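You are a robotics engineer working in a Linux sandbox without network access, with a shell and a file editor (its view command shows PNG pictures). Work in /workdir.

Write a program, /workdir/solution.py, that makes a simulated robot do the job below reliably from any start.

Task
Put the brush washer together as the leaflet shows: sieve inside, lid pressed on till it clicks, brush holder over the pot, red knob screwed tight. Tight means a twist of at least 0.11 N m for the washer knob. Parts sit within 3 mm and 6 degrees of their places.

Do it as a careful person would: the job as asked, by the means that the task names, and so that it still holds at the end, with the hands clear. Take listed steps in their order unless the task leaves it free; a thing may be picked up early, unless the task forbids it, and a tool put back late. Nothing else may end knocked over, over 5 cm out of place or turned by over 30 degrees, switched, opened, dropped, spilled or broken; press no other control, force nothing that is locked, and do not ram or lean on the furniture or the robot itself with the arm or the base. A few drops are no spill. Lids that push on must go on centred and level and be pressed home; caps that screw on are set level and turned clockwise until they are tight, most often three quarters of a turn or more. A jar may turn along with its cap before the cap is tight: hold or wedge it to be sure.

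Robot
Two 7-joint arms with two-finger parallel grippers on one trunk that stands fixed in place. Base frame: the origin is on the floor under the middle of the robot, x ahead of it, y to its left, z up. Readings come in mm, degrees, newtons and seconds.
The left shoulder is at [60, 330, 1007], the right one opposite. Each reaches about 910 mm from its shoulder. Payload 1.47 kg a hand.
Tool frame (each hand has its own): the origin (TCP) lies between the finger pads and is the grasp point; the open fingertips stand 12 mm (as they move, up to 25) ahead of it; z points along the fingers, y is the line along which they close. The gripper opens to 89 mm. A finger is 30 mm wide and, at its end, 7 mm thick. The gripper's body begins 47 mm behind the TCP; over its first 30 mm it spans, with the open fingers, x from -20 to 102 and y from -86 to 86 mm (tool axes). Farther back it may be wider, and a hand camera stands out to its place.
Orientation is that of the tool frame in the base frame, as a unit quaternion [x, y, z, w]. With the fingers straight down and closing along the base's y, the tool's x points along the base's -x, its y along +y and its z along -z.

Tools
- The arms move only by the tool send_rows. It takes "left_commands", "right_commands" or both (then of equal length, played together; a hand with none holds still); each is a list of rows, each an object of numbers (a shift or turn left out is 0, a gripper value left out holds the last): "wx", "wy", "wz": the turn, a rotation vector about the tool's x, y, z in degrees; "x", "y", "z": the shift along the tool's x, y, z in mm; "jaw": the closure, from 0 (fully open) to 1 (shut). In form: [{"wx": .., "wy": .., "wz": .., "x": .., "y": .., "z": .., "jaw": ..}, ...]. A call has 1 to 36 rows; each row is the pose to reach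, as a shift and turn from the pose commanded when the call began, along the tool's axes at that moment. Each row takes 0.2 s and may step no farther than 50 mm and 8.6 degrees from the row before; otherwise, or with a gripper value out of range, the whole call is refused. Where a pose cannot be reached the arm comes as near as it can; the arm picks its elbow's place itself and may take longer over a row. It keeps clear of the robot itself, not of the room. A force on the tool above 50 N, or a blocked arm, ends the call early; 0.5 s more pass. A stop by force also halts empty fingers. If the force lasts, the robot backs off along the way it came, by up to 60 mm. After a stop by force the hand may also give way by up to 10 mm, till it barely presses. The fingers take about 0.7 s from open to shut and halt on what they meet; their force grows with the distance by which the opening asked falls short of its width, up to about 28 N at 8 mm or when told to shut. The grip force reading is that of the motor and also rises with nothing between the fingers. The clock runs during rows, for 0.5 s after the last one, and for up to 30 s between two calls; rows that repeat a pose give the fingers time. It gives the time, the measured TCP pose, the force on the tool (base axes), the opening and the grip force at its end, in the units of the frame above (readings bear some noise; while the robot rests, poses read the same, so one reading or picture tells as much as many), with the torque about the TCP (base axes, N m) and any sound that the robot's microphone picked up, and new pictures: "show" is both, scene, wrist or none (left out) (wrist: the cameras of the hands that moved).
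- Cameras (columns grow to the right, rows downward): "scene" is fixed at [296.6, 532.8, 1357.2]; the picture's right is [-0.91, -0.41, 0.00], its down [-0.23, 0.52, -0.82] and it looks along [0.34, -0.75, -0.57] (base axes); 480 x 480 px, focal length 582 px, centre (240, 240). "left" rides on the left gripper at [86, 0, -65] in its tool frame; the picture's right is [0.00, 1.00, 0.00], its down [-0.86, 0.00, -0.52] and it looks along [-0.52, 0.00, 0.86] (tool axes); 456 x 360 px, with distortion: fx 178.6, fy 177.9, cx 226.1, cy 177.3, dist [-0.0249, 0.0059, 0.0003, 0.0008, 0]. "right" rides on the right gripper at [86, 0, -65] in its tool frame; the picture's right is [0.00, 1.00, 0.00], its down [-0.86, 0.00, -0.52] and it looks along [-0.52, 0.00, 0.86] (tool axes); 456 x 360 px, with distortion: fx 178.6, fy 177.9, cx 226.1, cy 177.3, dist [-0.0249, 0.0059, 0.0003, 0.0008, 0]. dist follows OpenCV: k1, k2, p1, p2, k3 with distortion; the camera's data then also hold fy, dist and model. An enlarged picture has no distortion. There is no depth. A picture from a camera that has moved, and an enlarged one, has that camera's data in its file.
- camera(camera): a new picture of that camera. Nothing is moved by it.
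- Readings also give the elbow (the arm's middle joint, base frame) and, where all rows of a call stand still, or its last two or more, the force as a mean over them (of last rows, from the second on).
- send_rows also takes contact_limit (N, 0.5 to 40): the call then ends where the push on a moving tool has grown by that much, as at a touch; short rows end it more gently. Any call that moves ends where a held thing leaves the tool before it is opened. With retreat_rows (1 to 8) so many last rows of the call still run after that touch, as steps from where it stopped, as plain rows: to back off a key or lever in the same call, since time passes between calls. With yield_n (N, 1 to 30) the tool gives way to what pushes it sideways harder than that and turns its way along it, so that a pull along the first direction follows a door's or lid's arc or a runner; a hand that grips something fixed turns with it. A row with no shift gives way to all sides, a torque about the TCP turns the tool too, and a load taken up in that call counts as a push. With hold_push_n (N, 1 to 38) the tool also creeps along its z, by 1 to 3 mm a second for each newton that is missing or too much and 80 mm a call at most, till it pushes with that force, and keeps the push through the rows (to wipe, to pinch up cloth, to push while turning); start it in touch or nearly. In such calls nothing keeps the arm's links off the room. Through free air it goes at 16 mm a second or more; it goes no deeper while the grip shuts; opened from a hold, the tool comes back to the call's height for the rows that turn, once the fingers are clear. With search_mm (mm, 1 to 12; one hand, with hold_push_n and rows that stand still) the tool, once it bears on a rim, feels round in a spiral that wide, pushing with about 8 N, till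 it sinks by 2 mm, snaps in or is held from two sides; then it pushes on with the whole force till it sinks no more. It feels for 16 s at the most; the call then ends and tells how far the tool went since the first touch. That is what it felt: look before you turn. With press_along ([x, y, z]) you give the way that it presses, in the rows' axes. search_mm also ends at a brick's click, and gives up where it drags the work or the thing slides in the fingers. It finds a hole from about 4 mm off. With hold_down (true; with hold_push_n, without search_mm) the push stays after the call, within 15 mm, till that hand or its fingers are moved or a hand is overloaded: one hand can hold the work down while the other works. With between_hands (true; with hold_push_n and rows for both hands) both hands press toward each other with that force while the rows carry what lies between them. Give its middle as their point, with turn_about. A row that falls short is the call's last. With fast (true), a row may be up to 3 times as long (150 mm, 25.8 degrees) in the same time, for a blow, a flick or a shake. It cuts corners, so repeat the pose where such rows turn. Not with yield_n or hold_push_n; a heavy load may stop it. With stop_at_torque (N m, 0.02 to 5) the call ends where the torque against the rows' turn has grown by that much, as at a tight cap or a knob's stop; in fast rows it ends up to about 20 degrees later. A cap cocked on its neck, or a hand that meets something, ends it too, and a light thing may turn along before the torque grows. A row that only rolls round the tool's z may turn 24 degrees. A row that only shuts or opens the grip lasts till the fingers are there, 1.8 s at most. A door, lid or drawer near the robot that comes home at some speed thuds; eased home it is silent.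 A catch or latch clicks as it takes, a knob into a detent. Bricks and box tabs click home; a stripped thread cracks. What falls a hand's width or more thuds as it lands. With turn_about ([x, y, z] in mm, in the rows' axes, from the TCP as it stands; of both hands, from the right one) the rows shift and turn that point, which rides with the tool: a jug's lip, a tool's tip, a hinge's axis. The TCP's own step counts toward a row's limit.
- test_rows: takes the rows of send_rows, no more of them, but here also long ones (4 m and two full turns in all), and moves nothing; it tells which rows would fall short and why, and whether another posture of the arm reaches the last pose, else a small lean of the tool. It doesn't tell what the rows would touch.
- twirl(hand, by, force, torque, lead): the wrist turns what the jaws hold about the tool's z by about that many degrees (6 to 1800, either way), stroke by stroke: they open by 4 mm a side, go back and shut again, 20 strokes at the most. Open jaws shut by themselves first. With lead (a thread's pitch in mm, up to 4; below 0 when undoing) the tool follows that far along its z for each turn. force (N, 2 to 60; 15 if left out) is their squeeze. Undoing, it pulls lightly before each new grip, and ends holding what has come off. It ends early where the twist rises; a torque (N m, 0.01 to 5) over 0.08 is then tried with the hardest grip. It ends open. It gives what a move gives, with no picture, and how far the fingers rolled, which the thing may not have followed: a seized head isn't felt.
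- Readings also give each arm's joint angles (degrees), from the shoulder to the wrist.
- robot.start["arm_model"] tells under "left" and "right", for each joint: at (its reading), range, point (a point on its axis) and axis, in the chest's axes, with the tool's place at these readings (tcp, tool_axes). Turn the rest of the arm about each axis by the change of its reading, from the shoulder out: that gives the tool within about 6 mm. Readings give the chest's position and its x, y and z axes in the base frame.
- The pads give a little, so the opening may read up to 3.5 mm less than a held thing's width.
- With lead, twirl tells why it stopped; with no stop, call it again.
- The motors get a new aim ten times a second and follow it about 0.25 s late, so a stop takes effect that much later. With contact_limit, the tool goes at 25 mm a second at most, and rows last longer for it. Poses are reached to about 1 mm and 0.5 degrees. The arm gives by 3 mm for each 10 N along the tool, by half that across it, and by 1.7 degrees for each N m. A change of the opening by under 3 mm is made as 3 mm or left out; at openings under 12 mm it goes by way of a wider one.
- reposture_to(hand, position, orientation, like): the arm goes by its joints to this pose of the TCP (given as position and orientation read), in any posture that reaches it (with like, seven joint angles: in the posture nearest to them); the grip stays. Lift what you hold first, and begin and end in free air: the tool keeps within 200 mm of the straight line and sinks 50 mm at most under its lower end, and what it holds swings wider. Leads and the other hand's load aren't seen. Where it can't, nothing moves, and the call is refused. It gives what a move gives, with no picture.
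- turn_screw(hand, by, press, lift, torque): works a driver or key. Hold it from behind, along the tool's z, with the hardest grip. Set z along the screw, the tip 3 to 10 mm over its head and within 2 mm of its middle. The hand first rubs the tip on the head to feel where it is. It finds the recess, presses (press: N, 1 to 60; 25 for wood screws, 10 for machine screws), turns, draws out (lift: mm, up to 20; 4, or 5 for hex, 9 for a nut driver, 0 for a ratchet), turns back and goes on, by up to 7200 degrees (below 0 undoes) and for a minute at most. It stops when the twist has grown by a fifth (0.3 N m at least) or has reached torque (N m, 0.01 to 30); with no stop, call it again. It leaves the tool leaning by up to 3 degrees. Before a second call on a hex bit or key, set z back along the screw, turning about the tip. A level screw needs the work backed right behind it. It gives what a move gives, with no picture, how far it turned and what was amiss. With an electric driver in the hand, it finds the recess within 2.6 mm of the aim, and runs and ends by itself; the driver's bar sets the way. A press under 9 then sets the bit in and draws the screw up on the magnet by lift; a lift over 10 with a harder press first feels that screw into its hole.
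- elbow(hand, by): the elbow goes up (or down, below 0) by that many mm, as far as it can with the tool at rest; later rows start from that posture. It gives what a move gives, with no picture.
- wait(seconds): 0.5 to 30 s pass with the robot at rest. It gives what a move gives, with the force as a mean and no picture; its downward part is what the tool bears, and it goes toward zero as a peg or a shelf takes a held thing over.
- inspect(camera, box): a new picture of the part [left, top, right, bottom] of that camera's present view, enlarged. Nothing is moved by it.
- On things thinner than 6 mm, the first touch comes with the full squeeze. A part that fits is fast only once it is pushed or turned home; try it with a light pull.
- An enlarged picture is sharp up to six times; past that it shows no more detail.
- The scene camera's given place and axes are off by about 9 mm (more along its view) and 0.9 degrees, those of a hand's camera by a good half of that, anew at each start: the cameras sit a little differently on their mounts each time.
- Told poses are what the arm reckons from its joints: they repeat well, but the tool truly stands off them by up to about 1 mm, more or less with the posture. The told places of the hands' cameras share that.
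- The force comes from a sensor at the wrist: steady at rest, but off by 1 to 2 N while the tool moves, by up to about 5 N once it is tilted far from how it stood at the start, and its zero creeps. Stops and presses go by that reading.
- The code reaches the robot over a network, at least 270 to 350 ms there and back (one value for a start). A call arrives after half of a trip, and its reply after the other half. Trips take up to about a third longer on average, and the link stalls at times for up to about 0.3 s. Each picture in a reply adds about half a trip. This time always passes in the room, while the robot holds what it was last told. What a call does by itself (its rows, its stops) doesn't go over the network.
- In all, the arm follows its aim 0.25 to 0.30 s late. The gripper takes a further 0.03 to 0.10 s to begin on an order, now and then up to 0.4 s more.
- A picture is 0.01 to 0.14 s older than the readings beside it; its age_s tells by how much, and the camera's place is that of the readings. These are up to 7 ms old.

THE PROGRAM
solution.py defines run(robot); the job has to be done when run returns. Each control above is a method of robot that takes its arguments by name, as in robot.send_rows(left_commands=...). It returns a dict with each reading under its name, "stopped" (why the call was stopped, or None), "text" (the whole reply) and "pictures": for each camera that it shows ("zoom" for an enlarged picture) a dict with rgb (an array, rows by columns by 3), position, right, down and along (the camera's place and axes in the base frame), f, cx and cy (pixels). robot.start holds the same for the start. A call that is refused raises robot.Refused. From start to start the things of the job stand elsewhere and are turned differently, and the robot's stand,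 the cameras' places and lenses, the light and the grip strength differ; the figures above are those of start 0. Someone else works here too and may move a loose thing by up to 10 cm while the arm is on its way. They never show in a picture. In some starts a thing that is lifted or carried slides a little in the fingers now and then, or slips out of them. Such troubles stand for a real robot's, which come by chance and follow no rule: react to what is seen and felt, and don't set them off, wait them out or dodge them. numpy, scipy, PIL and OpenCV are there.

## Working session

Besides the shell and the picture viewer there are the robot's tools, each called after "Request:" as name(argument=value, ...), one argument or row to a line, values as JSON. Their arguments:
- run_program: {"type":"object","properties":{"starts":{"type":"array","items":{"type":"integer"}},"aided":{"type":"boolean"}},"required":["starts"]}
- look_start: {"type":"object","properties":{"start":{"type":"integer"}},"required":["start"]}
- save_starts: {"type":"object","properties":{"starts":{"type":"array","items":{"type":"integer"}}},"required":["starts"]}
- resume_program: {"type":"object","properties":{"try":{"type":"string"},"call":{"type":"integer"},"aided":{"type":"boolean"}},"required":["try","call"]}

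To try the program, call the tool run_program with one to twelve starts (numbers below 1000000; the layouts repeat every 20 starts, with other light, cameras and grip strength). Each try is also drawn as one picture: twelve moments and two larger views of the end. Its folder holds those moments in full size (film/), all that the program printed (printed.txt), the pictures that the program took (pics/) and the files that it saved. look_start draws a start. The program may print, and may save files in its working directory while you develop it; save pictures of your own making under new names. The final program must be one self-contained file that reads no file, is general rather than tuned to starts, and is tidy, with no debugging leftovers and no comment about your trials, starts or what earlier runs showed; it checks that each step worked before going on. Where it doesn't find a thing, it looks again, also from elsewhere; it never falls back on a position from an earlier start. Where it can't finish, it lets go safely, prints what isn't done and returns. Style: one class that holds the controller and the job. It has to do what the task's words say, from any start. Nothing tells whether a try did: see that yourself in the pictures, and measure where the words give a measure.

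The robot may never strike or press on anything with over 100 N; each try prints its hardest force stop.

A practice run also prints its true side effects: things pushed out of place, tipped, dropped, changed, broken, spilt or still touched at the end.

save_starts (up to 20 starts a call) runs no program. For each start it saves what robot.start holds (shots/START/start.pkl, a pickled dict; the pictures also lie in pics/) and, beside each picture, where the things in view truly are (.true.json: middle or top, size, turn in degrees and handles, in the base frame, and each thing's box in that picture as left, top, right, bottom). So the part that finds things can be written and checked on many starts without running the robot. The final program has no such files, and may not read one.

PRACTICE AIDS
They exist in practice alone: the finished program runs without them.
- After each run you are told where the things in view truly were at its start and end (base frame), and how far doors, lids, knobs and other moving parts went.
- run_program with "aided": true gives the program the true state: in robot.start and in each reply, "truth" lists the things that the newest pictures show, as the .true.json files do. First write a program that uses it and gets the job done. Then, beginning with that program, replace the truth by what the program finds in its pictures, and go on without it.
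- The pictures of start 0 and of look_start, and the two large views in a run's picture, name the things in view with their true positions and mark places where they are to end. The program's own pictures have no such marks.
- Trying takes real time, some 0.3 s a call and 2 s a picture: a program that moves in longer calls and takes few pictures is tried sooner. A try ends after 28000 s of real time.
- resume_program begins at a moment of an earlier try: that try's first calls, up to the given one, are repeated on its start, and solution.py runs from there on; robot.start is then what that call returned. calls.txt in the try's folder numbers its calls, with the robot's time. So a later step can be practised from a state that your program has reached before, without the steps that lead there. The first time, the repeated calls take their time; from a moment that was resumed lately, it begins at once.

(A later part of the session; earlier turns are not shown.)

```bash
cd /workdir && ls && wc -l src/* && cat mk.sh && cat e5.py && cat e10.py && cat devh.py
```

```text
an1.py
ba.py
ba2.py
ba3.py
ba_cam.pkl
ba_tool.pkl
dev_base.py
devh.py
dv.py
e1.py
e10.py
e2.py
e3.py
e4.py
e5.py
e6.py
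e7.py
e8.py
e9.py
ed.py
exp1.py
exp2.py
exp3.py
keep
lg.sh
mk.sh
mkheld.py
mont.py
pics
runs
shots
sm.py
solution.py
src
src_old
st.py
start0
t_dbg.py
t_fall.py
t_first.py
t_held.py
t_k.py
t_knob.py
t_knob2.py
t_lay.py
t_lid.py
t_lid2.py
t_lidlog.py
t_load.py
t_one.py
t_p.py
t_plan.py
t_rec.py
t_rec2.py
t_road.py
t_road2.py
t_search.py
t_search2.py
t_slide.py
t_str.py
t_x.py
tail.py
v
   18 src/c0_init.py
  120 src/c1_arm.py
   43 src/c2_see.py
  232 src/c3_plan.py
  280 src/c4_find.py
  315 src/c5_job.py
   14 src/p0_head.py
   66 src/p1_geom.py
   11 src/p1b_const.py
  125 src/p2_shapes.py
  121 src/p3_vision.py
  124 src/p4_parts.py
  111 src/p5_search.py
  132 src/p6_job.py
 1712 total
#!/bin/bash
cd /workdir; cat src/p0_head.py src/p1_geom.py src/p1b_const.py src/p[2-9]_*.py src/c[0-9]_*.py "$@" > solution.py; python3 -c "import solution"
RESUME=None
def run(robot):
    w=Short(robot)
    try: w.do_job()
    except KeyboardInterrupt: w.log('GAVE UP')
    except Exception: traceback.print_exc(); w.log('CRASH',traceback.format_exc())
    w.log('END',w.fitted,w.tight)
RESUME='/workdir/runs/036_start147/state_before_tighten.pkl'
class X(Dev):
    def check_assembly(self,hand,name):
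        r=super().check_assembly(hand,name)
        T={NAMES.get(t['name']):t for t in self.all_truth.values()}; p=T['pot']; P=shift(*p['centre'][:2],750)@turn(z=p['yaw'])
        self.log('YAWS',name,'post %.0f holder %.0f knob %.0f pot %.0f'%(wrap(T['post']['yaw']-p['yaw'],90),wrap(T['holder']['yaw']-p['yaw']),wrap(T['knob']['yaw']-T['post']['yaw']),p['yaw']),'centre off',apply(inv(P),T['holder']['centre'])-(3.55,-6,154),'seen %.1f'%self.holder_yaw())
        return r
def run(robot):
    w=X(robot)
    try: w.tighten()
    except Exception: traceback.print_exc(); w.log('CRASH',traceback.format_exc())


import pickle,time,traceback,os
np.set_printoptions(precision=2,suppress=True,linewidth=200)
DUMP=True
NAMES={'brush washer pot':'pot','washer sieve':'sieve','washer post':'post','brush holder':'holder','splash lid':'lid','washer knob':'knob','washer parts board':'board'}
def draw(view,bodies,others=()):
    im=np.clip(view.rgb,0,255).astype(np.uint8).copy()
    for b in bodies:
        p,w=visible_edges(view,b.form,b.pose,list(others))
        for u in project(view,apply(b.pose,p))[0]: cv2.circle(im,tuple(np.round(u*8).astype(int)),6,(0,255,0),-1,cv2.LINE_AA,3)
    return im[::-1,::-1]
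def pstr(P): return f"{P[0,3]:.1f},{P[1,3]:.1f},{P[2,3]:.1f} y{heading(P):.1f} l{lean(P):.1f}"
class Dev(Washer):
    def __init__(self,robot):
        self.logf=open('log.txt','w'); self.ncall=0; self.nim=0; self.surveying=False
        if 'arm_model' in robot.start and not RESUME: super().__init__(robot)
        else:
            st=pickle.load(open(RESUME,'rb')); self.__dict__.update(st); self.robot=robot; self.readings.update(robot.start)
            for h in HANDS:
                if np.allclose(self.mount[h],CAMERA): self.mount[h]=CAMERA
        me=self; self.seen_truth=[]; self.all_truth={}
        class Count:
            Refused=robot.Refused
            def __getattr__(s,n):
                def f(**k):
                    me.ncall+=1; r=getattr(robot,n)(**k)
                    if r.get('truth'): me.seen_truth=r['truth']; me.all_truth.update({t['name']:t for t in r['truth']})
                    return r
                return f
        self.robot=Count()
    def true(self,name,pose):
        for t in self.all_truth.values():
            if NAMES.get(t['name'])==name:
                c={'pot':(0,0,39),'sieve':(0,0,44),'lid':(0,0,14.5),'post':(0,0,83),'holder':(0,-6,6),'knob':(0,0,7),'board':(0,0,15.5)}[name]
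                return f"ERR {apply(pose,c)-t['centre']} yaw {wrap(heading(pose)-t['yaw'],THINGS[name].period or 1e-3):.1f} tilt {t.get('tilt')}"
        return ''
    def tell(self,*names):
        self.look(self.held.hand if self.held else 'right',apply(self.poses['pot'],ring(70,100)),20)
        self.log('TRUTH',[(NAMES[t['name']],t['centre'],t['yaw'],t['tilt']) for t in self.seen_truth if NAMES.get(t['name']) in names])
    def log(self,*a): print(f"[{self.ncall} t{self.readings['time']:.0f}]",*a,file=self.logf,flush=True)
    def save(self,tag):
        st={k:v for k,v in self.__dict__.items() if k not in('robot','logf','rng')}
        st['readings']={k:v for k,v in st['readings'].items() if k!='pictures'}
        pickle.dump(st,open(f'state_{tag}.pkl','wb')); self.log('SAVED',tag)
    def dump(self,kind,name,views,body,guess,others=()):
        if not DUMP: return
        vs=[Record(**{**{k:x for k,x in vars(v).items() if k not in('colours','open')},'rgb':v.rgb.astype(np.float16),'slopes':None}) for v in views]
        T=[t for t in self.seen_truth if NAMES.get(t['name'])==name]
        pickle.dump(dict(kind=kind,name=name,views=vs,pose=body.pose,guess=guess,others=others,truth=T,tools={h:self.tool(h) for h in HANDS},hand=self.held and self.held.hand),open(f'd{self.nim:03d}_{kind}_{name}.pkl','wb'))
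    def pic(self,tag,views,body,others=()):
        self.nim+=1
        cv2.imwrite(f'f{self.nim:03d}_{tag}.jpg',np.hstack([draw(v,[body],others) for v in views])[...,::-1])
    def call(self,control,**a):
        r=super().call(control,**a)
        snd={k:v for k,v in r.items() if 'sound' in k or 'heard' in k}
        extra=[l[:150] for l in r['text'].split('\n') if not l.startswith(('left','right','time','chest','stopped in','stops so','heard'))]
        if control=='elbow': extra.append(f"by {a['by']:.0f} -> {r[a['hand']+'_elbow']} {r[a['hand']+'_joint angles']}")
        if 'hold_push_n' in a: extra.append(f"push {a['hold_push_n']}")
        extra=[l.replace('tool went since the first touch','went') for l in extra if not l.startswith('stopped')]
        if control!='inspect' and (r.get('stopped') or snd or extra or control!='send_rows'):
            h=a.get('hand') or ('left' if 'left_commands' in a else 'right')
            self.log('  call',control,h,(r.get('stopped') or '').split('): ')[-1][:44],snd or '',extra or '','F',r.get(h+'_force'),'at',pstr(self.tool(h)),'gap',self.gap(h),*(['h %.1f'%(apply(self.load_pose(),PARTS[self.held.name].foot.mean(0))-apply(self.seat(self.held.name),PARTS[self.held.name].foot.mean(0)))[2]] if self.held else []))
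        return r
    def survey(self,*a):
        self.surveying=True
        try: super().survey(*a)
        finally: self.surveying=False
        self.log('survey',' | '.join(n+' '+pstr(p) for n,p in self.poses.items()))
    def measure(self,*a):
        b=super().measure(*a)
        if not self.surveying and not getattr(self,'pinning',0): self.report('measure',a[0],a[1],a[2],b)
        return b
    def pinpoint(self,*a):
        self.pinning=1
        try: b=super().pinpoint(*a)
        finally: self.pinning=0
        self.report('pin',a[0],a[1],a[2],b); return b
    def recognise(self,name,views,*a):
        self.pinning=1; t=time.time()
        try: b=super().recognise(name,views,*a)
        finally: self.pinning=0
        if name in self.astray or not b:
            if b: self.pic('rec_'+name,views,b,self.bodies([name]))
            self.dumpv('rec',name,views)
            self.log('recognise',name,*([f'f{self.nim} score {b.score:.2f} rank {b.rank:.2f}',pstr(b.pose),self.true(name,b.pose)] if b else ['NONE']),f'{time.time()-t:.0f}s')
        return b
    def dumpv(self,kind,name,views):
        vs=[Record(**{**{k:x for k,x in vars(v).items() if k not in('colours','open')},'rgb':v.rgb.astype(np.float16),'slopes':None}) for v in views]
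        pickle.dump(dict(name=name,views=vs,poses=self.poses,fitted=self.fitted,truth=list(self.all_truth.values())),open(f'{kind}{self.ncall:03d}_{name}.pkl','wb'))
    def report(self,kind,name,views,guesses,b):
        self.pic(name,views,b,self.bodies([name]))
        if name in self.astray: self.dump('fit',name,views,b,guesses[0],self.bodies([name]))
        self.log(kind,name,f'f{self.nim} score {b.score:.2f} n{b.seen}',pstr(b.pose),'moved',offset(guesses[0],b.pose).round(1),self.true(name,b.pose))
    def check_load(self,*a):
        before=self.held.pose; riding,b=super().check_load(*a)
        self.pic('held',riding,b)
        if self.held.name in self.astray or b.score<.7: self.dump('held',self.held.name,riding,b,before)
        self.log('held',f'f{self.nim} score {b.score:.2f} n{b.seen} moved',offset(before,self.held.pose).round(1),self.true(self.held.name,self.load_pose()))
        return riding,b
    def plan(self,name,*a,**k):
        t=time.time(); r=super().plan(name,*a,**k)
        self.log('plan',name,r.hand,f'cost {r.cost:.0f} take',pstr(r.take.tool) if hasattr(r.take,'tool') else 'held','put',pstr(r.put.tool),'' if r.seated else 'RELAY '+pstr(r.put.place),f'{time.time()-t:.1f}s'); return r
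    def slide_home(self,place,*a):
        ok=super().slide_home(place,*a); e=offset(place,self.load_pose()); self.log('INSERT',self.held.name,ok,f'h {self.height_over(place):.1f}',e); return ok
    def snap_home(self,place,*a):
        ok=super().snap_home(place,*a); e=offset(place,self.load_pose()); self.log('SNAP',self.held.name,ok,f'h {self.height_over(place):.1f}',e); return ok
    def check_assembly(self,hand,name):
        r=super().check_assembly(hand,name); self.log('ASSEMBLY',name,r,np.array(self.off_seat(name,self.poses[name]))); return r
    def install(self,name):
        self.save('before_'+name); super().install(name)
    def tighten(self):
        self.save('before_tighten'); super().tighten()
    def withdraw(self):
        import sys
        self.log('SETBACK',sys.exc_info()[1],'joints',self.readings['right_joint angles'],self.readings['left_joint angles']); super().withdraw()
    def way(self,hand,goal,gap):
        w=super().way(hand,goal,gap)
        if w.fault>5.5: self.log('way fault',hand,f'{w.fault:.1f}',pstr(goal))
        return w
def still(w,h,n,**k):
    r=w.call('send_rows',**{h+'_commands':[{'z':0.0}]*n},**k)
    w.log('still',k,pstr(w.tool(h)),r[h+'_force'],r[h+'_moment'],'gap',w.gap(h),r['stopped'],[l for l in r['text'].split('\n') if not l.startswith(('left','right','time','chest'))],[k for k in r if not k.startswith(('left','right','time','chest'))]); return r
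import builtins
def print(*a,**k):
    if 'file' in k or not str(a[0]).startswith(('Looking','Not done: the')): builtins.print(*a,**k)
class Short(Dev):
    def withdraw(self):
        super().withdraw(); self.nset=getattr(self,'nset',0)+1
        if self.nset>=8: raise KeyboardInterrupt
    def swing_to(self,hand,goal):
        j=self.joints(hand)[5]; r=super().swing_to(hand,goal)
        if j*self.postures(hand,goal)[0][0,5]<0 or j<0: self.log('SWING',hand,r,pstr(goal),self.joints(hand))
        return r
```

```bash
cd /workdir && cat src/c5_job.py
```

```text
    # ---- handling ----

    def load_pose(self):
        return self.tool(self.held.hand) @ self.held.pose

    def tool_for(self, place, rise=0.0):
        """The tool pose that holds the load so far over this place."""
        return shift(z=rise) @ place @ inv(self.held.pose)

    def reach_round(self, hand, tool, opening):
        """Brings the open fingers down round a part."""
        self.travel(hand, backed(tool, HOVER - 5), opening)
        for by in 12, 0:
            if self.creep(hand, backed(tool, by), 4, contact_limit=6)["stopped"]:
                raise Setback("something is in the way of the fingers")
        if not self.near(hand, tool, 3):
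            raise Setback(f"the {hand} arm fell short")

    def pick_up(self, name, route):
        hand, tool = route.hand, route.take.tool
        self.reach_round(hand, tool, route.take.opening)
        if self.open_to(hand, 0)["stopped"] or not max(route.width - 4.5, 1) < self.gap(hand) < route.width + 2:
            self.open_to(hand, route.take.opening)
            raise Setback(f"the fingers missed the {name}")
        centring = shift(y=-(inv(self.tool(hand)) @ tool)[1, 3])
        self.held = Record(name=name, hand=hand, pose=centring @ inv(self.tool(hand)) @ route.take.place,
                           width=route.width, gap=self.gap(hand), setbacks=0)
        del self.poses[name]
        try:
            self.lift_clear()
        except Setback:
            self.put_down_here()
            raise

    def lift_clear(self):
        """Lifts the load until it is seen to hang clear of all that it stood on or in."""
        hand, form = self.held.hand, THINGS[self.held.name].form
        for count in range(4):
            for rise in range(0, 120, 5):
                pose = shift(z=rise) @ self.load_pose()
                gaps = [separation((form, pose), other) for other in self.bodies()]
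                if min(*gaps, apply(pose, form.cloud)[:, 2].min() - TABLE) > (12 if count else 18):
                    break
            if count and not rise:
                return
            self.check_move(hand, self.move(hand, shift(z=rise) @ self.tool(hand)))
            self.check_load()
        raise Setback(f"the {self.held.name} does not come free")

    def release(self):
        load = self.held
        self.poses[load.name], self.held = self.load_pose(), None
        self.last_place[load.name] = middle(load.name, self.poses[load.name])
        self.open_to(load.hand, load.width + FINGER_ROOM)
        self.draw_back(load.hand)

    def draw_back(self, hand):
        goal = backed(self.tool(hand), HOVER)
        if self.move(hand, goal)["stopped"]:
            self.move(hand, goal)

    def still_held(self):
        """Shuts the fingers again; tells whether the load is between them."""
        self.open_to(self.held.hand, 0)
        self.held.gap = self.gap(self.held.hand)
        return self.held.gap > 1

    def put_down_here(self):
        """Lowers what is in the fingers till it or they bear on something, and lets go."""
        hand, tool = self.held.hand, self.tool(self.held.hand)
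        if self.still_held():
            self.creep(hand, shift(z=TABLE - tool[2, 3]) @ tool, 1.5, contact_limit=4)
        self.astray.add(self.held.name)
        self.release()

    def set_down(self, place):
        """Puts the load down on the board, or the post back into its block."""
        hand, in_block = self.held.hand, self.held.name == "post" and lean(place) < 1
        self.travel(hand, self.tool_for(place, 50 if in_block else 25))
        self.check_load()
        self.creep(hand, self.tool_for(place, 32 if in_block else 5), 3, contact_limit=6)
        touched = self.creep(hand, self.tool_for(place, -14), 0.8, contact_limit=4)["stopped"]
        if in_block and not (touched and self.slide_home(place, 25)):
            raise Setback("the post won't go back into its block")
        if not in_block:
            self.astray.add(self.held.name)
        self.release()

    # ---- the job ----

    def seat(self, name):
        return self.poses["pot"] @ PARTS[name].seat

    def line_up(self, spin):
        """Holds the load over its base and looks at both.

        Gives its place, turned by spin, or None if it has moved much in the fingers.
        """
        name, hand, known = self.held.name, self.held.hand, self.held.pose
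        part, on_pot = PARTS[name], PARTS[name].base == "pot"
        mouth = apply(self.poses["pot"] if on_pot else self.seat("post"), part.mouth)
        views = self.two_views(hand, self.tool_for(self.seat(name) @ spin, part.entry + 25), mouth, 14)
        self.check_load(views)
        if np.linalg.norm(apply(self.held.pose - known, part.foot.mean(0))) > 12:
            return None
        if on_pot:
            return self.locate_pot(views) @ part.seat @ spin
        top = apply(self.locate_post(views), (0, 0, 160)) - apply(self.seat("post"), (0, 0, 160))
        return shift(*top) @ self.seat(name) @ spin

    def height_over(self, place):
        foot = PARTS[self.held.name].foot.mean(0)
        return apply(self.load_pose(), foot)[2] - apply(place, foot)[2]

    def touch_down(self, place):
        """Lowers the load toward its place until it bears on something."""
        hand, part = self.held.hand, PARTS[self.held.name]
        self.travel(hand, self.tool_for(place, part.entry + 22))
        for height, step in (part.entry + 12, 10), (part.entry + 6, 3):
            self.check_move(hand, self.creep(hand, self.tool_for(place, height), step, contact_limit=6))
        if not self.creep(hand, self.tool_for(place, -8), 1.2, contact_limit=4)["stopped"]:
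            raise Setback(f"nothing takes the {self.held.name}")
        self.check_move(hand, {"stopped": None})

    def slide_home(self, place, entry):
        """Feels round where the load has caught, entry over its place; tells whether it is home.

        It is first tried step by step along the line of sight, in which the camera tells places
        least well. That spares it the rubbing, which may swing it in the fingers or drag the post.
        """
        hand, home = self.held.hand, PARTS[self.held.name].home
        ahead = unit(np.cross(UP, self.tool(hand)[:3, 1]))
        for step in () if self.held.name == "lid" else (1.7, -1.7, 3.4, -3.4, 5.1, -5.1, 0):
            if self.height_over(place) > entry - 3:
                aim = shift(*step * ahead) @ place
                self.follow(hand, [shift(z=5) @ self.tool(hand), self.tool_for(aim, entry + 6)])
                self.creep(hand, self.tool_for(aim, -8), 1.2, contact_limit=4)
        if self.height_over(place) > max(entry - 6, home):
            self.press(hand, 8, 0.4, search_mm=3.5)
        if home < self.height_over(place) < entry - 5:
            self.press(hand, 10, 4, yield_n=2)
        return self.height_over(place) <= home

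    def snap_home(self, place):
        """Presses the lid, harder once it is over the rim; tells whether it clicked."""
        hand = self.held.hand
        self.slide_home(place, PARTS["lid"].entry)
        for force in 12, 24, 38:
            if not self.clicked and (force < 30 or self.height_over(place) <= PARTS["lid"].home):
                self.press(hand, force, 3)
        self.press(hand, 1, 2)
        self.note("pot", shift(*(self.load_pose() - place)[:2, 3] * self.clicked) @ self.poses["pot"])
        return self.clicked

    def fit_load(self, spin):
        """Puts the load into its seat and lets go; gives up at once if the grip has changed."""
        name, hand, part = self.held.name, self.held.hand, PARTS[self.held.name]
        for _ in range(3):
            place = self.line_up(spin)
            if place is None:
                return
            self.touch_down(place)
            if self.snap_home(place) if name == "lid" else self.slide_home(place, part.entry):
                break
            rise = max(part.entry + 15 - self.height_over(place), 5)
            self.check_move(hand, self.move(hand, shift(z=rise) @ self.tool(hand)))
        else:
            raise Setback(f"the {name} won't go in")
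        self.release()
        self.poses[name] = self.seat(name) @ spin @ part.resting
        self.fitted.append(name)
        if not self.check_assembly(hand, name):
            self.fitted.remove(name)
            raise Setback(f"the {name} does not sit right")

    def fetch(self, name):
        """Finds out just how the part lies and picks it up; gives the route that it is to go."""
        route = self.plan(name)
        for _ in range(3):
            hand = route.hand
            self.park(OTHER[hand])
            self.examine(name, route)
            route = self.plan(name, favoured=hand)
            if route.hand == hand:
                self.pick_up(name, route)
                return route
        raise Setback(f"neither hand is right for the {name}")

    def install(self, name):
        """Takes a part from where and how it lies to its seat, putting it down on the way if need be."""
        for _ in range(8):
            if not self.held and name in self.astray:
                self.find_again(name)
                if self.sits_right(name) and (name != "lid" or self.clicked):
                    self.fitted.append(name)
                    return
            route = self.plan(name, self.held.setbacks < 2) if self.held else self.fetch(name)
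            if route.seated:
                self.fit_load(inv(self.seat(name)) @ route.put.place)
            else:
                self.set_down(route.put.place)
            if name in self.fitted:
                return
        raise Setback(f"the {name} can't be brought to the pot")

    def twirl(self, hand, tool, by, torque):
        """Turns the knob and brings the hand back to its axis; tells whether the twist rose."""
        reply = self.call("twirl", hand=hand, by=by, force=20, torque=torque, lead=1.0)
        self.move(hand, shift(*tool[:3, 3]) @ turn(z=heading(self.tool(hand)) + 180) @ DOWN)
        return "twist" in (reply["stopped"] or "")

    def screw_down(self, tight):
        """Runs the knob down its thread, and then either tightens it or eases it off a little."""
        grip = PARTS["knob"].holds[0].grips[0]
        opening = grip.width + FINGER_ROOM
        place = shift(*apply(self.poses["post"], (0, 0, 160))[:2], self.seat("knob")[2, 3])
        hand, tool = self.choose_stance(grip, turns("knob", shift(z=3) @ place), ["knob", "post"])
        views = self.two_views(hand, backed(tool, HOVER - 20), apply(self.seat("post"), POST_TOP), 16, opening)
        found = self.pinpoint("knob", views, [self.poses["knob"]], [3, 3, 2, 1, 1, 1])
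        if found.score < 0.4:
            self.fitted.remove("knob")
            raise Setback("the knob is not where it was")
        tool[:2, 3] = apply(found.pose, (0, 0, 7))[:2]
        self.reach_round(hand, tool, opening)
        bites = any(self.twirl(hand, tool, 720, SNUG) for _ in range(5))
        if bites and tight:
            bites = any(self.twirl(hand, tool, 60, TIGHT) for _ in range(6))
        elif bites:
            self.open_to(hand, grip.width - 5)
            self.move(hand, self.tool(hand) @ turn(z=-60))
        self.open_to(hand, opening)
        self.draw_back(hand)
        self.poses.update(knob=place, holder=self.seat("holder"))
        if not self.check_assembly(hand, "knob") or not bites:
            self.fitted.remove("knob")
            raise Setback("the knob did not come tight")
        if self.off_seat("knob", self.poses["knob"])[1] > 3.5:
            raise Setback("the knob is not down")

    def holder_yaw(self):
        return wrap(heading(self.poses["holder"]) - heading(self.poses["pot"]))

    def swing_holder(self, yaws):
        """Takes the holder's free end loosely between the fingers and swings it to these yaws."""
        grip = Record(pose=shift(z=fingertip(30) - 3) @ DOWN, width=30)
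        places = [self.seat("holder") @ shift(-35, -6.1) @ turn(z=flip) @ turn(y=tilt)
                  for flip in (0, 180) for tilt in (0, 15, -15)]
        hand, tool = self.choose_stance(grip, places, ["holder"])
        arm = inv(self.seat("post")) @ tool
        self.travel(hand, backed(tool, HOVER - 20), 60)
        if not self.check_assembly(hand, "holder"):
            raise Setback("the holder is not where it was")
        self.reach_round(hand, self.seat("post") @ turn(z=self.holder_yaw()) @ arm, 60)
        self.open_to(hand, grip.width + 0.5)
        for yaw in yaws:
            self.creep(hand, self.seat("post") @ turn(z=yaw) @ arm, 1.5, contact_limit=6)
        self.open_to(hand, 60)
        self.draw_back(hand)
        self.poses["holder"] = self.seat("holder")
        if not self.check_assembly(hand, "holder") or abs(self.holder_yaw()) > 2.5:
            raise Setback("the holder does not point over the pot")

    def tighten(self):
        """Tightens the knob with the holder straight.

        On its way down the knob drags the holder round. So it is eased off once, and the holder is
        swung to both ends of the post's play in its socket, which squares it to the post.
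        """
        self.screw_down(tight=False)
        self.swing_holder([-POST_PLAY, POST_PLAY + 0.5, 0])
        self.screw_down(tight=True)
        self.tight = True
        self.swing_holder([0])

    def withdraw(self):
        """After a setback: finds out whether the load is still there, and raises the hands."""
        if self.held:
            self.held.setbacks += 1
            if self.held.setbacks > 3 or not self.still_held():
                self.put_down_here()
        for hand in HANDS:
            if self.tool(hand)[2, 3] < 960:
                self.draw_back(hand)

    def finish(self):
        """Puts down what is still held, takes the hands away and tells what is not done."""
        with suppress(Setback):
            if self.held:
                self.set_down(self.plan(self.held.name, to_seat=False).put.place)
        with suppress(Setback):
            if self.held:
                self.put_down_here()
            for hand in HANDS:
                self.park(hand)
        for name in PARTS:
            if name not in self.fitted:
                print(f"Not done: the {name} is not fitted.")
        print("Done: the brush washer is put together." if self.tight else "Not done: the knob is not tight.")

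    def do_job(self):
        for count in range(24):
            name = None
            try:
                self.survey(count)
                for name in PARTS:
                    if name not in self.fitted:
                        self.install(name)
                self.tighten()
                break
            except Setback as setback:
                print(f"Looking again: {setback}.")
                self.astray |= {name} - {None}
                with suppress(Setback):
                    self.withdraw()
        self.finish()
```

```bash
cd /workdir && cat src/p0_head.py src/p1_geom.py src/p1b_const.py src/p2_shapes.py src/p3_vision.py
```

```text
"""Assembles the brush washer: sieve, lid, post, brush holder and knob.

Poses are 4 x 4 matrices in the base frame; lengths are in mm and angles in degrees.
"""
from contextlib import suppress
from functools import lru_cache
from itertools import chain, product
from types import SimpleNamespace as Record

import cv2
import numpy as np
from scipy.ndimage import maximum_filter1d
from scipy.spatial.transform import Rotation


def shift(x=0.0, y=0.0, z=0.0):
    pose = np.eye(4)
    pose[:3, 3] = x, y, z
    return pose


def turn(x=0.0, y=0.0, z=0.0):
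    """The pose that turns by this rotation vector."""
    pose = np.eye(4)
    pose[:3, :3] = cv2.Rodrigues(np.radians([x, y, z]))[0]
    return pose


def inv(pose):
    back = np.eye(4)
    back[:3, :3] = pose[:3, :3].T
    back[:3, 3] = -pose[:3, 3] @ pose[:3, :3]
    return back


def apply(pose, points):
    return np.asarray(points, float) @ pose[:3, :3].T + pose[:3, 3]


def unit(vectors):
    return vectors / np.maximum(np.linalg.norm(vectors, axis=-1, keepdims=True), 1e-9)


def rotvec(pose):
    return Rotation.from_matrix(pose[:3, :3]).as_rotvec(degrees=True)


def nudged(pose, step):
    """The pose shifted by step[:3] and turned about its origin by step[3:], in base axes."""
    moved = turn(*step[3:]) @ pose
    moved[:3, 3] = pose[:3, 3] + step[:3]
    return moved


def offset(start, end):
    """The step for which nudged(start, step) is end."""
    return np.r_[end[:3, 3] - start[:3, 3], rotvec(end @ inv(start))]


def swing(start, end):
    """The shortest turn from one direction to another, as a rotation vector."""
    axis = np.cross(start, end)
    return unit(axis) * np.degrees(np.arctan2(np.linalg.norm(axis), np.dot(start, end)))


def heading(pose):
    return np.degrees(np.arctan2(pose[1, 0], pose[0, 0]))


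def lean(pose):
    return np.degrees(np.arccos(np.clip(pose[2, 2], -1, 1)))


def wrap(angle, period=360):
    return (angle + period / 2) % period - period / 2


UP = np.array([0.0, 0.0, 1.0])
DOWN = turn(y=180)
CORNERS = np.array([[1, 1], [1, -1], [-1, 1], [-1, -1]])

HANDS = {"left": 1, "right": -1}
OTHER = {"left": "right", "right": "left"}
CAMERA = shift(86, 0, -65) @ turn(z=90) @ turn(x=-31.1)
ROW_MM, ROW_DEGREES = 40, 8
STRAIGHTEST_ELBOW, WIDEST_ROLL, MOST_TWIST = 35, 155, 25
BLURS = 4, 3, 2, 1.2, 0.7, 0.4, 0.3
TABLE = 750.0
WORK_AREA = (280, 780), (-480, 440)
ON_THE_POT = 50, 79, 96
GRID_MM, GRID_RIM = 2.0, 95


def bar(x, y, z, corner=0.0, hollow=False, edges="tbs"):
    """An upright prism over these ranges; edges names what shows: top, bottom, sides."""
    low, high = np.array([x, y, z], float).T
    return Record(middle=(low + high) / 2, half=(high - low) / 2, corner=corner,
                  hollow=hollow, edges=edges)


def square(side, z, x=0.0, **more):
    return bar((x - side / 2, x + side / 2), (-side / 2, side / 2), z, **more)


def disc(radius, z, x=0.0, y=0.0, **more):
    return bar((x - radius, x + radius), (y - radius, y + radius), z, corner=radius, **more)


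def outline(prism, spacing):
    """Points round a prism at its middle height, and the outline's directions there."""
    core = prism.half[:2] - prism.corner
    points, ways = [], []
    for quarter in range(4):
        frame = turn(z=90 * quarter)[:3, :3]
        out, along = core[quarter % 2], core[1 - quarter % 2]
        count = int(np.ceil(2 * along / spacing - 1e-6))
        span = max(along - 0.6, 0.0)
        for at in (np.arange(count) + 0.5) / max(count, 1) * 2 - 1:
            points.append(frame @ (out + prism.corner, at * span, 0))
            ways.append(frame[:, 1])
        count = int(np.ceil(prism.corner * np.pi / 2 / spacing)) if prism.corner > core.min() / 4 else 0
        for at in (np.arange(count) + 0.5) / max(count, 1) * np.pi / 2:
            cos, sin = np.cos(at), np.sin(at)
            points.append(frame @ (out + prism.corner * cos, along + prism.corner * sin, 0))
            ways.append(frame @ (-sin, cos, 0))
    return np.array(points) + prism.middle, np.array(ways)


def shape(*prisms):
    """A rigid shape, with points on its level edges and a cloud of points on its skin."""
    points, ways, cloud = [np.zeros((0, 3))], [np.zeros((0, 3))], []
    for prism in prisms:
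        ring, along = outline(prism, np.clip(prism.half[:2].sum() / 18, 1.2, 8))
        for edge, side in ("t", 1), ("b", -1):
            if edge in prism.edges:
                points.append(ring + side * prism.half[2] * UP)
                ways.append(along)
        if not prism.hollow:
            ring = outline(prism, 9)[0]
            if not prism.corner:
                ring = np.vstack([ring, prism.middle + np.c_[CORNERS, np.zeros(4)] * prism.half])
            for height in np.linspace(-1, 1, 2 + int(prism.half[2] / 5)):
                cloud.append(ring + height * prism.half[2] * UP)
    solids, cloud = [prism for prism in prisms if not prism.hollow], np.vstack(cloud)
    return Record(prisms=prisms, points=np.vstack(points), ways=np.vstack(ways),
                  cloud=cloud, low=cloud.min(0), high=cloud.max(0),
                  middles=np.array([p.middle for p in solids]),
                  cores=np.array([p.half - (p.corner, p.corner, 0) for p in solids]),
                  corners=np.array([p.corner for p in solids]))


def lying(form, pose):
    """A shape turned as in pose, lying on z = 0 with its middle over the origin."""
    cloud = apply(pose, form.cloud)
    return shift(*-apply(pose, (form.low + form.high) / 2)[:2], -cloud[:, 2].min()) @ pose


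def distance(form, points):
    """The signed distance of points from a shape, in the shape's frame; holes count as filled."""
    beyond = np.abs(points[..., None, :] - form.middles) - form.cores
    x, y, z = beyond[..., 0], beyond[..., 1], beyond[..., 2]
    flat = np.hypot(np.maximum(x, 0), np.maximum(y, 0)) + np.minimum(np.maximum(x, y), 0) - form.corners
    each = np.hypot(np.maximum(flat, 0), np.maximum(z, 0)) + np.minimum(np.maximum(flat, z), 0)
    return each.min(-1)


def edges(form, eye):
    """Points and directions of a shape's level edges and of its sides as seen from eye."""
    points, ways = [form.points], [form.ways]
    for prism in form.prisms:
        if "s" not in prism.edges:
            continue
        count = int(np.clip(prism.half[2] / 0.8, 3, 30))
        heights = ((np.arange(count) + 0.5) / count * 2 - 1) * (prism.half[2] - 0.6)
        pivots = prism.middle[:2] + CORNERS * (prism.half[:2] - prism.corner)
        rays = pivots - eye[:2]
        ranges = np.linalg.norm(rays, axis=1)
        if np.all(np.abs(eye[:2] - prism.middle[:2]) < prism.half[:2] + 2):
            continue
        ahead = np.arctan2(*(prism.middle[:2] - eye[:2])[::-1])
        bearings = (np.arctan2(rays[:, 1], rays[:, 0]) - ahead + np.pi) % (2 * np.pi) - np.pi
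        for side in 1, -1:
            grazing = bearings + side * np.arcsin(np.minimum(prism.corner / ranges, 1))
            outer = np.argmax(side * grazing)
            angle = ahead + grazing[outer]
            foot = pivots[outer] + side * prism.corner * np.array([-np.sin(angle), np.cos(angle)])
            points.append(np.c_[np.tile(foot, (count, 1)), prism.middle[2] + heights])
            ways.append(np.tile(UP, (count, 1)))
    return np.vstack(points), np.vstack(ways)


def unhidden(points, eye, bodies):
    """Which points no body hides from eye; bodies are pairs of a shape and its pose."""
    rays = unit(eye - points)
    ranges = np.linalg.norm(eye - points, axis=1) - 45
    free = np.ones(len(points), bool)
    for form, pose in bodies:
        starts, ways = apply(inv(pose), points), rays @ pose[:3, :3]
        gone = np.full(len(points), 0.4)
        going = np.flatnonzero(free)
        while len(going):
            gap = distance(form, starts[going] + gone[going, None] * ways[going])
            free[going[gap < -0.1]] = False
            gone[going] += np.maximum(gap, 0.5 + 0.06 * gone[going])
            going = going[free[going] & (gone[going] < ranges[going])]
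    return free


def separation(first, second, enough=30.0):
    """The least distance between two bodies, as far as it is under enough."""
    least = enough
    for (form, pose), (other, place) in (first, second), (second, first):
        points = apply(inv(pose) @ place, other.cloud)
        near = np.all((points > form.low - enough) & (points < form.high + enough), axis=1)
        least = distance(form, points[near]).min(initial=least)
    return least


def project(view, points):
    """Pixels and depths of base-frame points."""
    local = apply(inv(view.pose), points)
    depths = np.maximum(local[..., 2], 1.0)
    return local[..., :2] / depths[..., None] * view.f + view.centre, depths


def framed(view, pixels, margin=2):
    return np.all((pixels > margin) & (pixels < np.array(view.rgb.shape[1::-1]) - 1 - margin), axis=-1)


def sample(image, pixels):
    return cv2.remap(image, pixels.astype(np.float32), None, cv2.INTER_LINEAR,
                     borderMode=cv2.BORDER_REPLICATE)


def make_view(picture, pose, hands=()):
    """A picture with its camera's pose, its colour gradients and the hands that it may show."""
    smooth = cv2.GaussianBlur(picture["rgb"].astype(np.float32), (0, 0), 0.8)
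    slopes = [cv2.Sobel(smooth, cv2.CV_32F, x, 1 - x, scale=1 / 8) for x in (1, 0)]
    grain = np.percentile(np.linalg.norm(slopes[0], axis=2), 35)
    return Record(pose=pose, f=picture["f"], centre=np.array([picture["cx"], picture["cy"]]) - 0.5,
                  rgb=smooth, slopes=slopes, grain=max(grain, 0.4), colours=colour_maps(smooth),
                  hands=list(hands), open=None, slack=(0.4, 0.08))


def visible_edges(view, form, pose, others):
    """The shape's edge points that the view shows, and their directions."""
    eye = view.pose[:3, 3]
    points, ways = edges(form, apply(inv(pose), eye))
    places = apply(pose, points)
    keep = framed(view, project(view, places)[0])
    keep &= np.abs(np.sum(unit(places - eye) * (ways @ pose[:3, :3].T), axis=1)) < 0.97
    keep[keep] = unhidden(places[keep], eye, [(form, pose), *others, *view.hands])
    return points[keep], ways[keep]


def match_edges(view, places, ways, reach):
    """Looks across projected edges; gives pixels, normals, and offsets and weights of edges found."""
    pixels = project(view, places)[0]
    along = unit(project(view, places + 0.1 * ways)[0] - pixels)
    normals = along[:, ::-1] * (1, -1)
    steps = np.arange(-reach - 1, reach + 2)
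    grid = pixels[:, None] + steps[:, None] * normals[:, None]
    right, down = (sum(sample(slope, grid + side * along[:, None]) for side in (-1.5, 0, 1.5)) / 3
                   for slope in view.slopes)
    across, astray = (np.linalg.norm(right * way[:, :1, None] + down * way[:, 1:, None], axis=2)
                      for way in (normals, along))
    before, here, after = across[:, :-2], across[:, 1:-1], across[:, 2:]
    strength = np.maximum(here - 2 * astray[:, 1:-1] - view.grain, 0)
    strength *= (here > before) & (here >= after) & framed(view, grid[:, 1:-1], 1)
    offsets = steps[1:-1] + 0.5 * (after - before) / np.maximum(2 * here - before - after, 1e-6)
    weights = strength / (strength + 3 * view.grain + 0.15 * strength.max(1, keepdims=True))
    best = np.argsort(-weights, axis=1)[:, :5]
    return (pixels, normals, np.take_along_axis(offsets, best, 1),
            np.take_along_axis(weights, best, 1))


def pulls(gaps, weights, blur):
    """How far each edge point is drawn by the edges near it, and how firmly."""
    shares = weights * np.exp(-0.5 * np.minimum(gaps / blur, 20) ** 2)
    total = shares.sum(1)
    return (shares * gaps).sum(1) / (total + 1e-9), total / (total + 0.15) * shares.max(1) ** 0.5


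def pixel_slopes(view, places, normals, origin):
    """How pixels move along their normals as the places are nudged about origin."""
    local = apply(inv(view.pose), places)
    sideways = np.c_[normals, -np.sum(normals * local[:, :2], axis=1) / local[:, 2]]
    slopes = sideways * (view.f / local[:, 2:]) @ view.pose[:3, :3].T
    return np.c_[slopes, np.radians(np.cross(places - origin, slopes))]


def fit(views, form, pose, slack, blurs, others=(), pivot=(0, 0, 0)):
    """Moves a shape till its edges lie on those in the views; the views give a little too.

    slack is how far it may well shift (mm), turn about the pivot in it (degrees) and stretch along
    y (a share). blurs are the distances (mm) over which edges attract, round by round. The score
    is the share of the edges that were found.
    """
    views = [Record(**vars(view)) for view in views]
    body, stretch = Record(pose=pose @ shift(*pivot)), 0.0
    movers = [*views, body]
    anchors = [mover.pose for mover in movers]
    prior = np.concatenate([*(np.repeat(view.slack, 3) for view in views), [*slack, 1e-6][:7]]) ** -2.0

    def placed(points):
        return (points - pivot) @ body.pose[:3, :3].T * (1, 1 + stretch, 1) + body.pose[:3, 3]

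    for blur in blurs:
        matches = []
        for v, view in enumerate(views):
            points, ways = visible_edges(view, form, body.pose @ inv(shift(*pivot)), others)
            if len(points) >= 8:
                width = max(blur * view.f / np.median(project(view, placed(points))[1]), 0.8)
                found = match_edges(view, placed(points), ways @ body.pose[:3, :3].T, int(2.5 * width + 3))
                matches.append((v, points, width, *found))
        for _ in range(3):
            normal = np.diag(prior)
            wanted = prior * np.concatenate([*(offset(m.pose, a) for m, a in zip(movers, anchors)), [-stretch]])
            for v, points, width, pixels, normals, offsets, weights in matches:
                view, places, origin = views[v], placed(points), body.pose[:3, 3]
                moved = np.sum((project(view, places)[0] - pixels) * normals, axis=1)
                gaps, trust = pulls(offsets - moved[:, None], weights, width)
                trust *= min(1, 100 / len(points)) / width ** 2
                own = pixel_slopes(view, places, normals, origin)
                slopes = np.c_[-pixel_slopes(view, places, normals, view.pose[:3, 3]), own,
                               own[:, 1] * (places[:, 1] - origin[1])]
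                index = np.r_[6 * v:6 * v + 6, -7:0]
                normal[np.ix_(index, index)] += slopes.T * trust @ slopes
                wanted[index] += slopes.T @ (trust * gaps)
            steps = np.linalg.solve(normal, wanted)
            stretch += steps[-1]
            for mover, step in zip(movers, steps[:-1].reshape(-1, 6)):
                mover.pose = nudged(mover.pose, step)
    hits = [(weights * (np.abs(offsets) < width + 0.4)).max(1) > 0.25
            for _, _, width, _, _, offsets, weights in matches]
    return Record(form=form, pose=body.pose @ inv(shift(*pivot)), views=views, stretch=stretch,
                  seen=sum(map(len, hits)), score=np.concatenate(hits).mean() if hits else 0.0)
```

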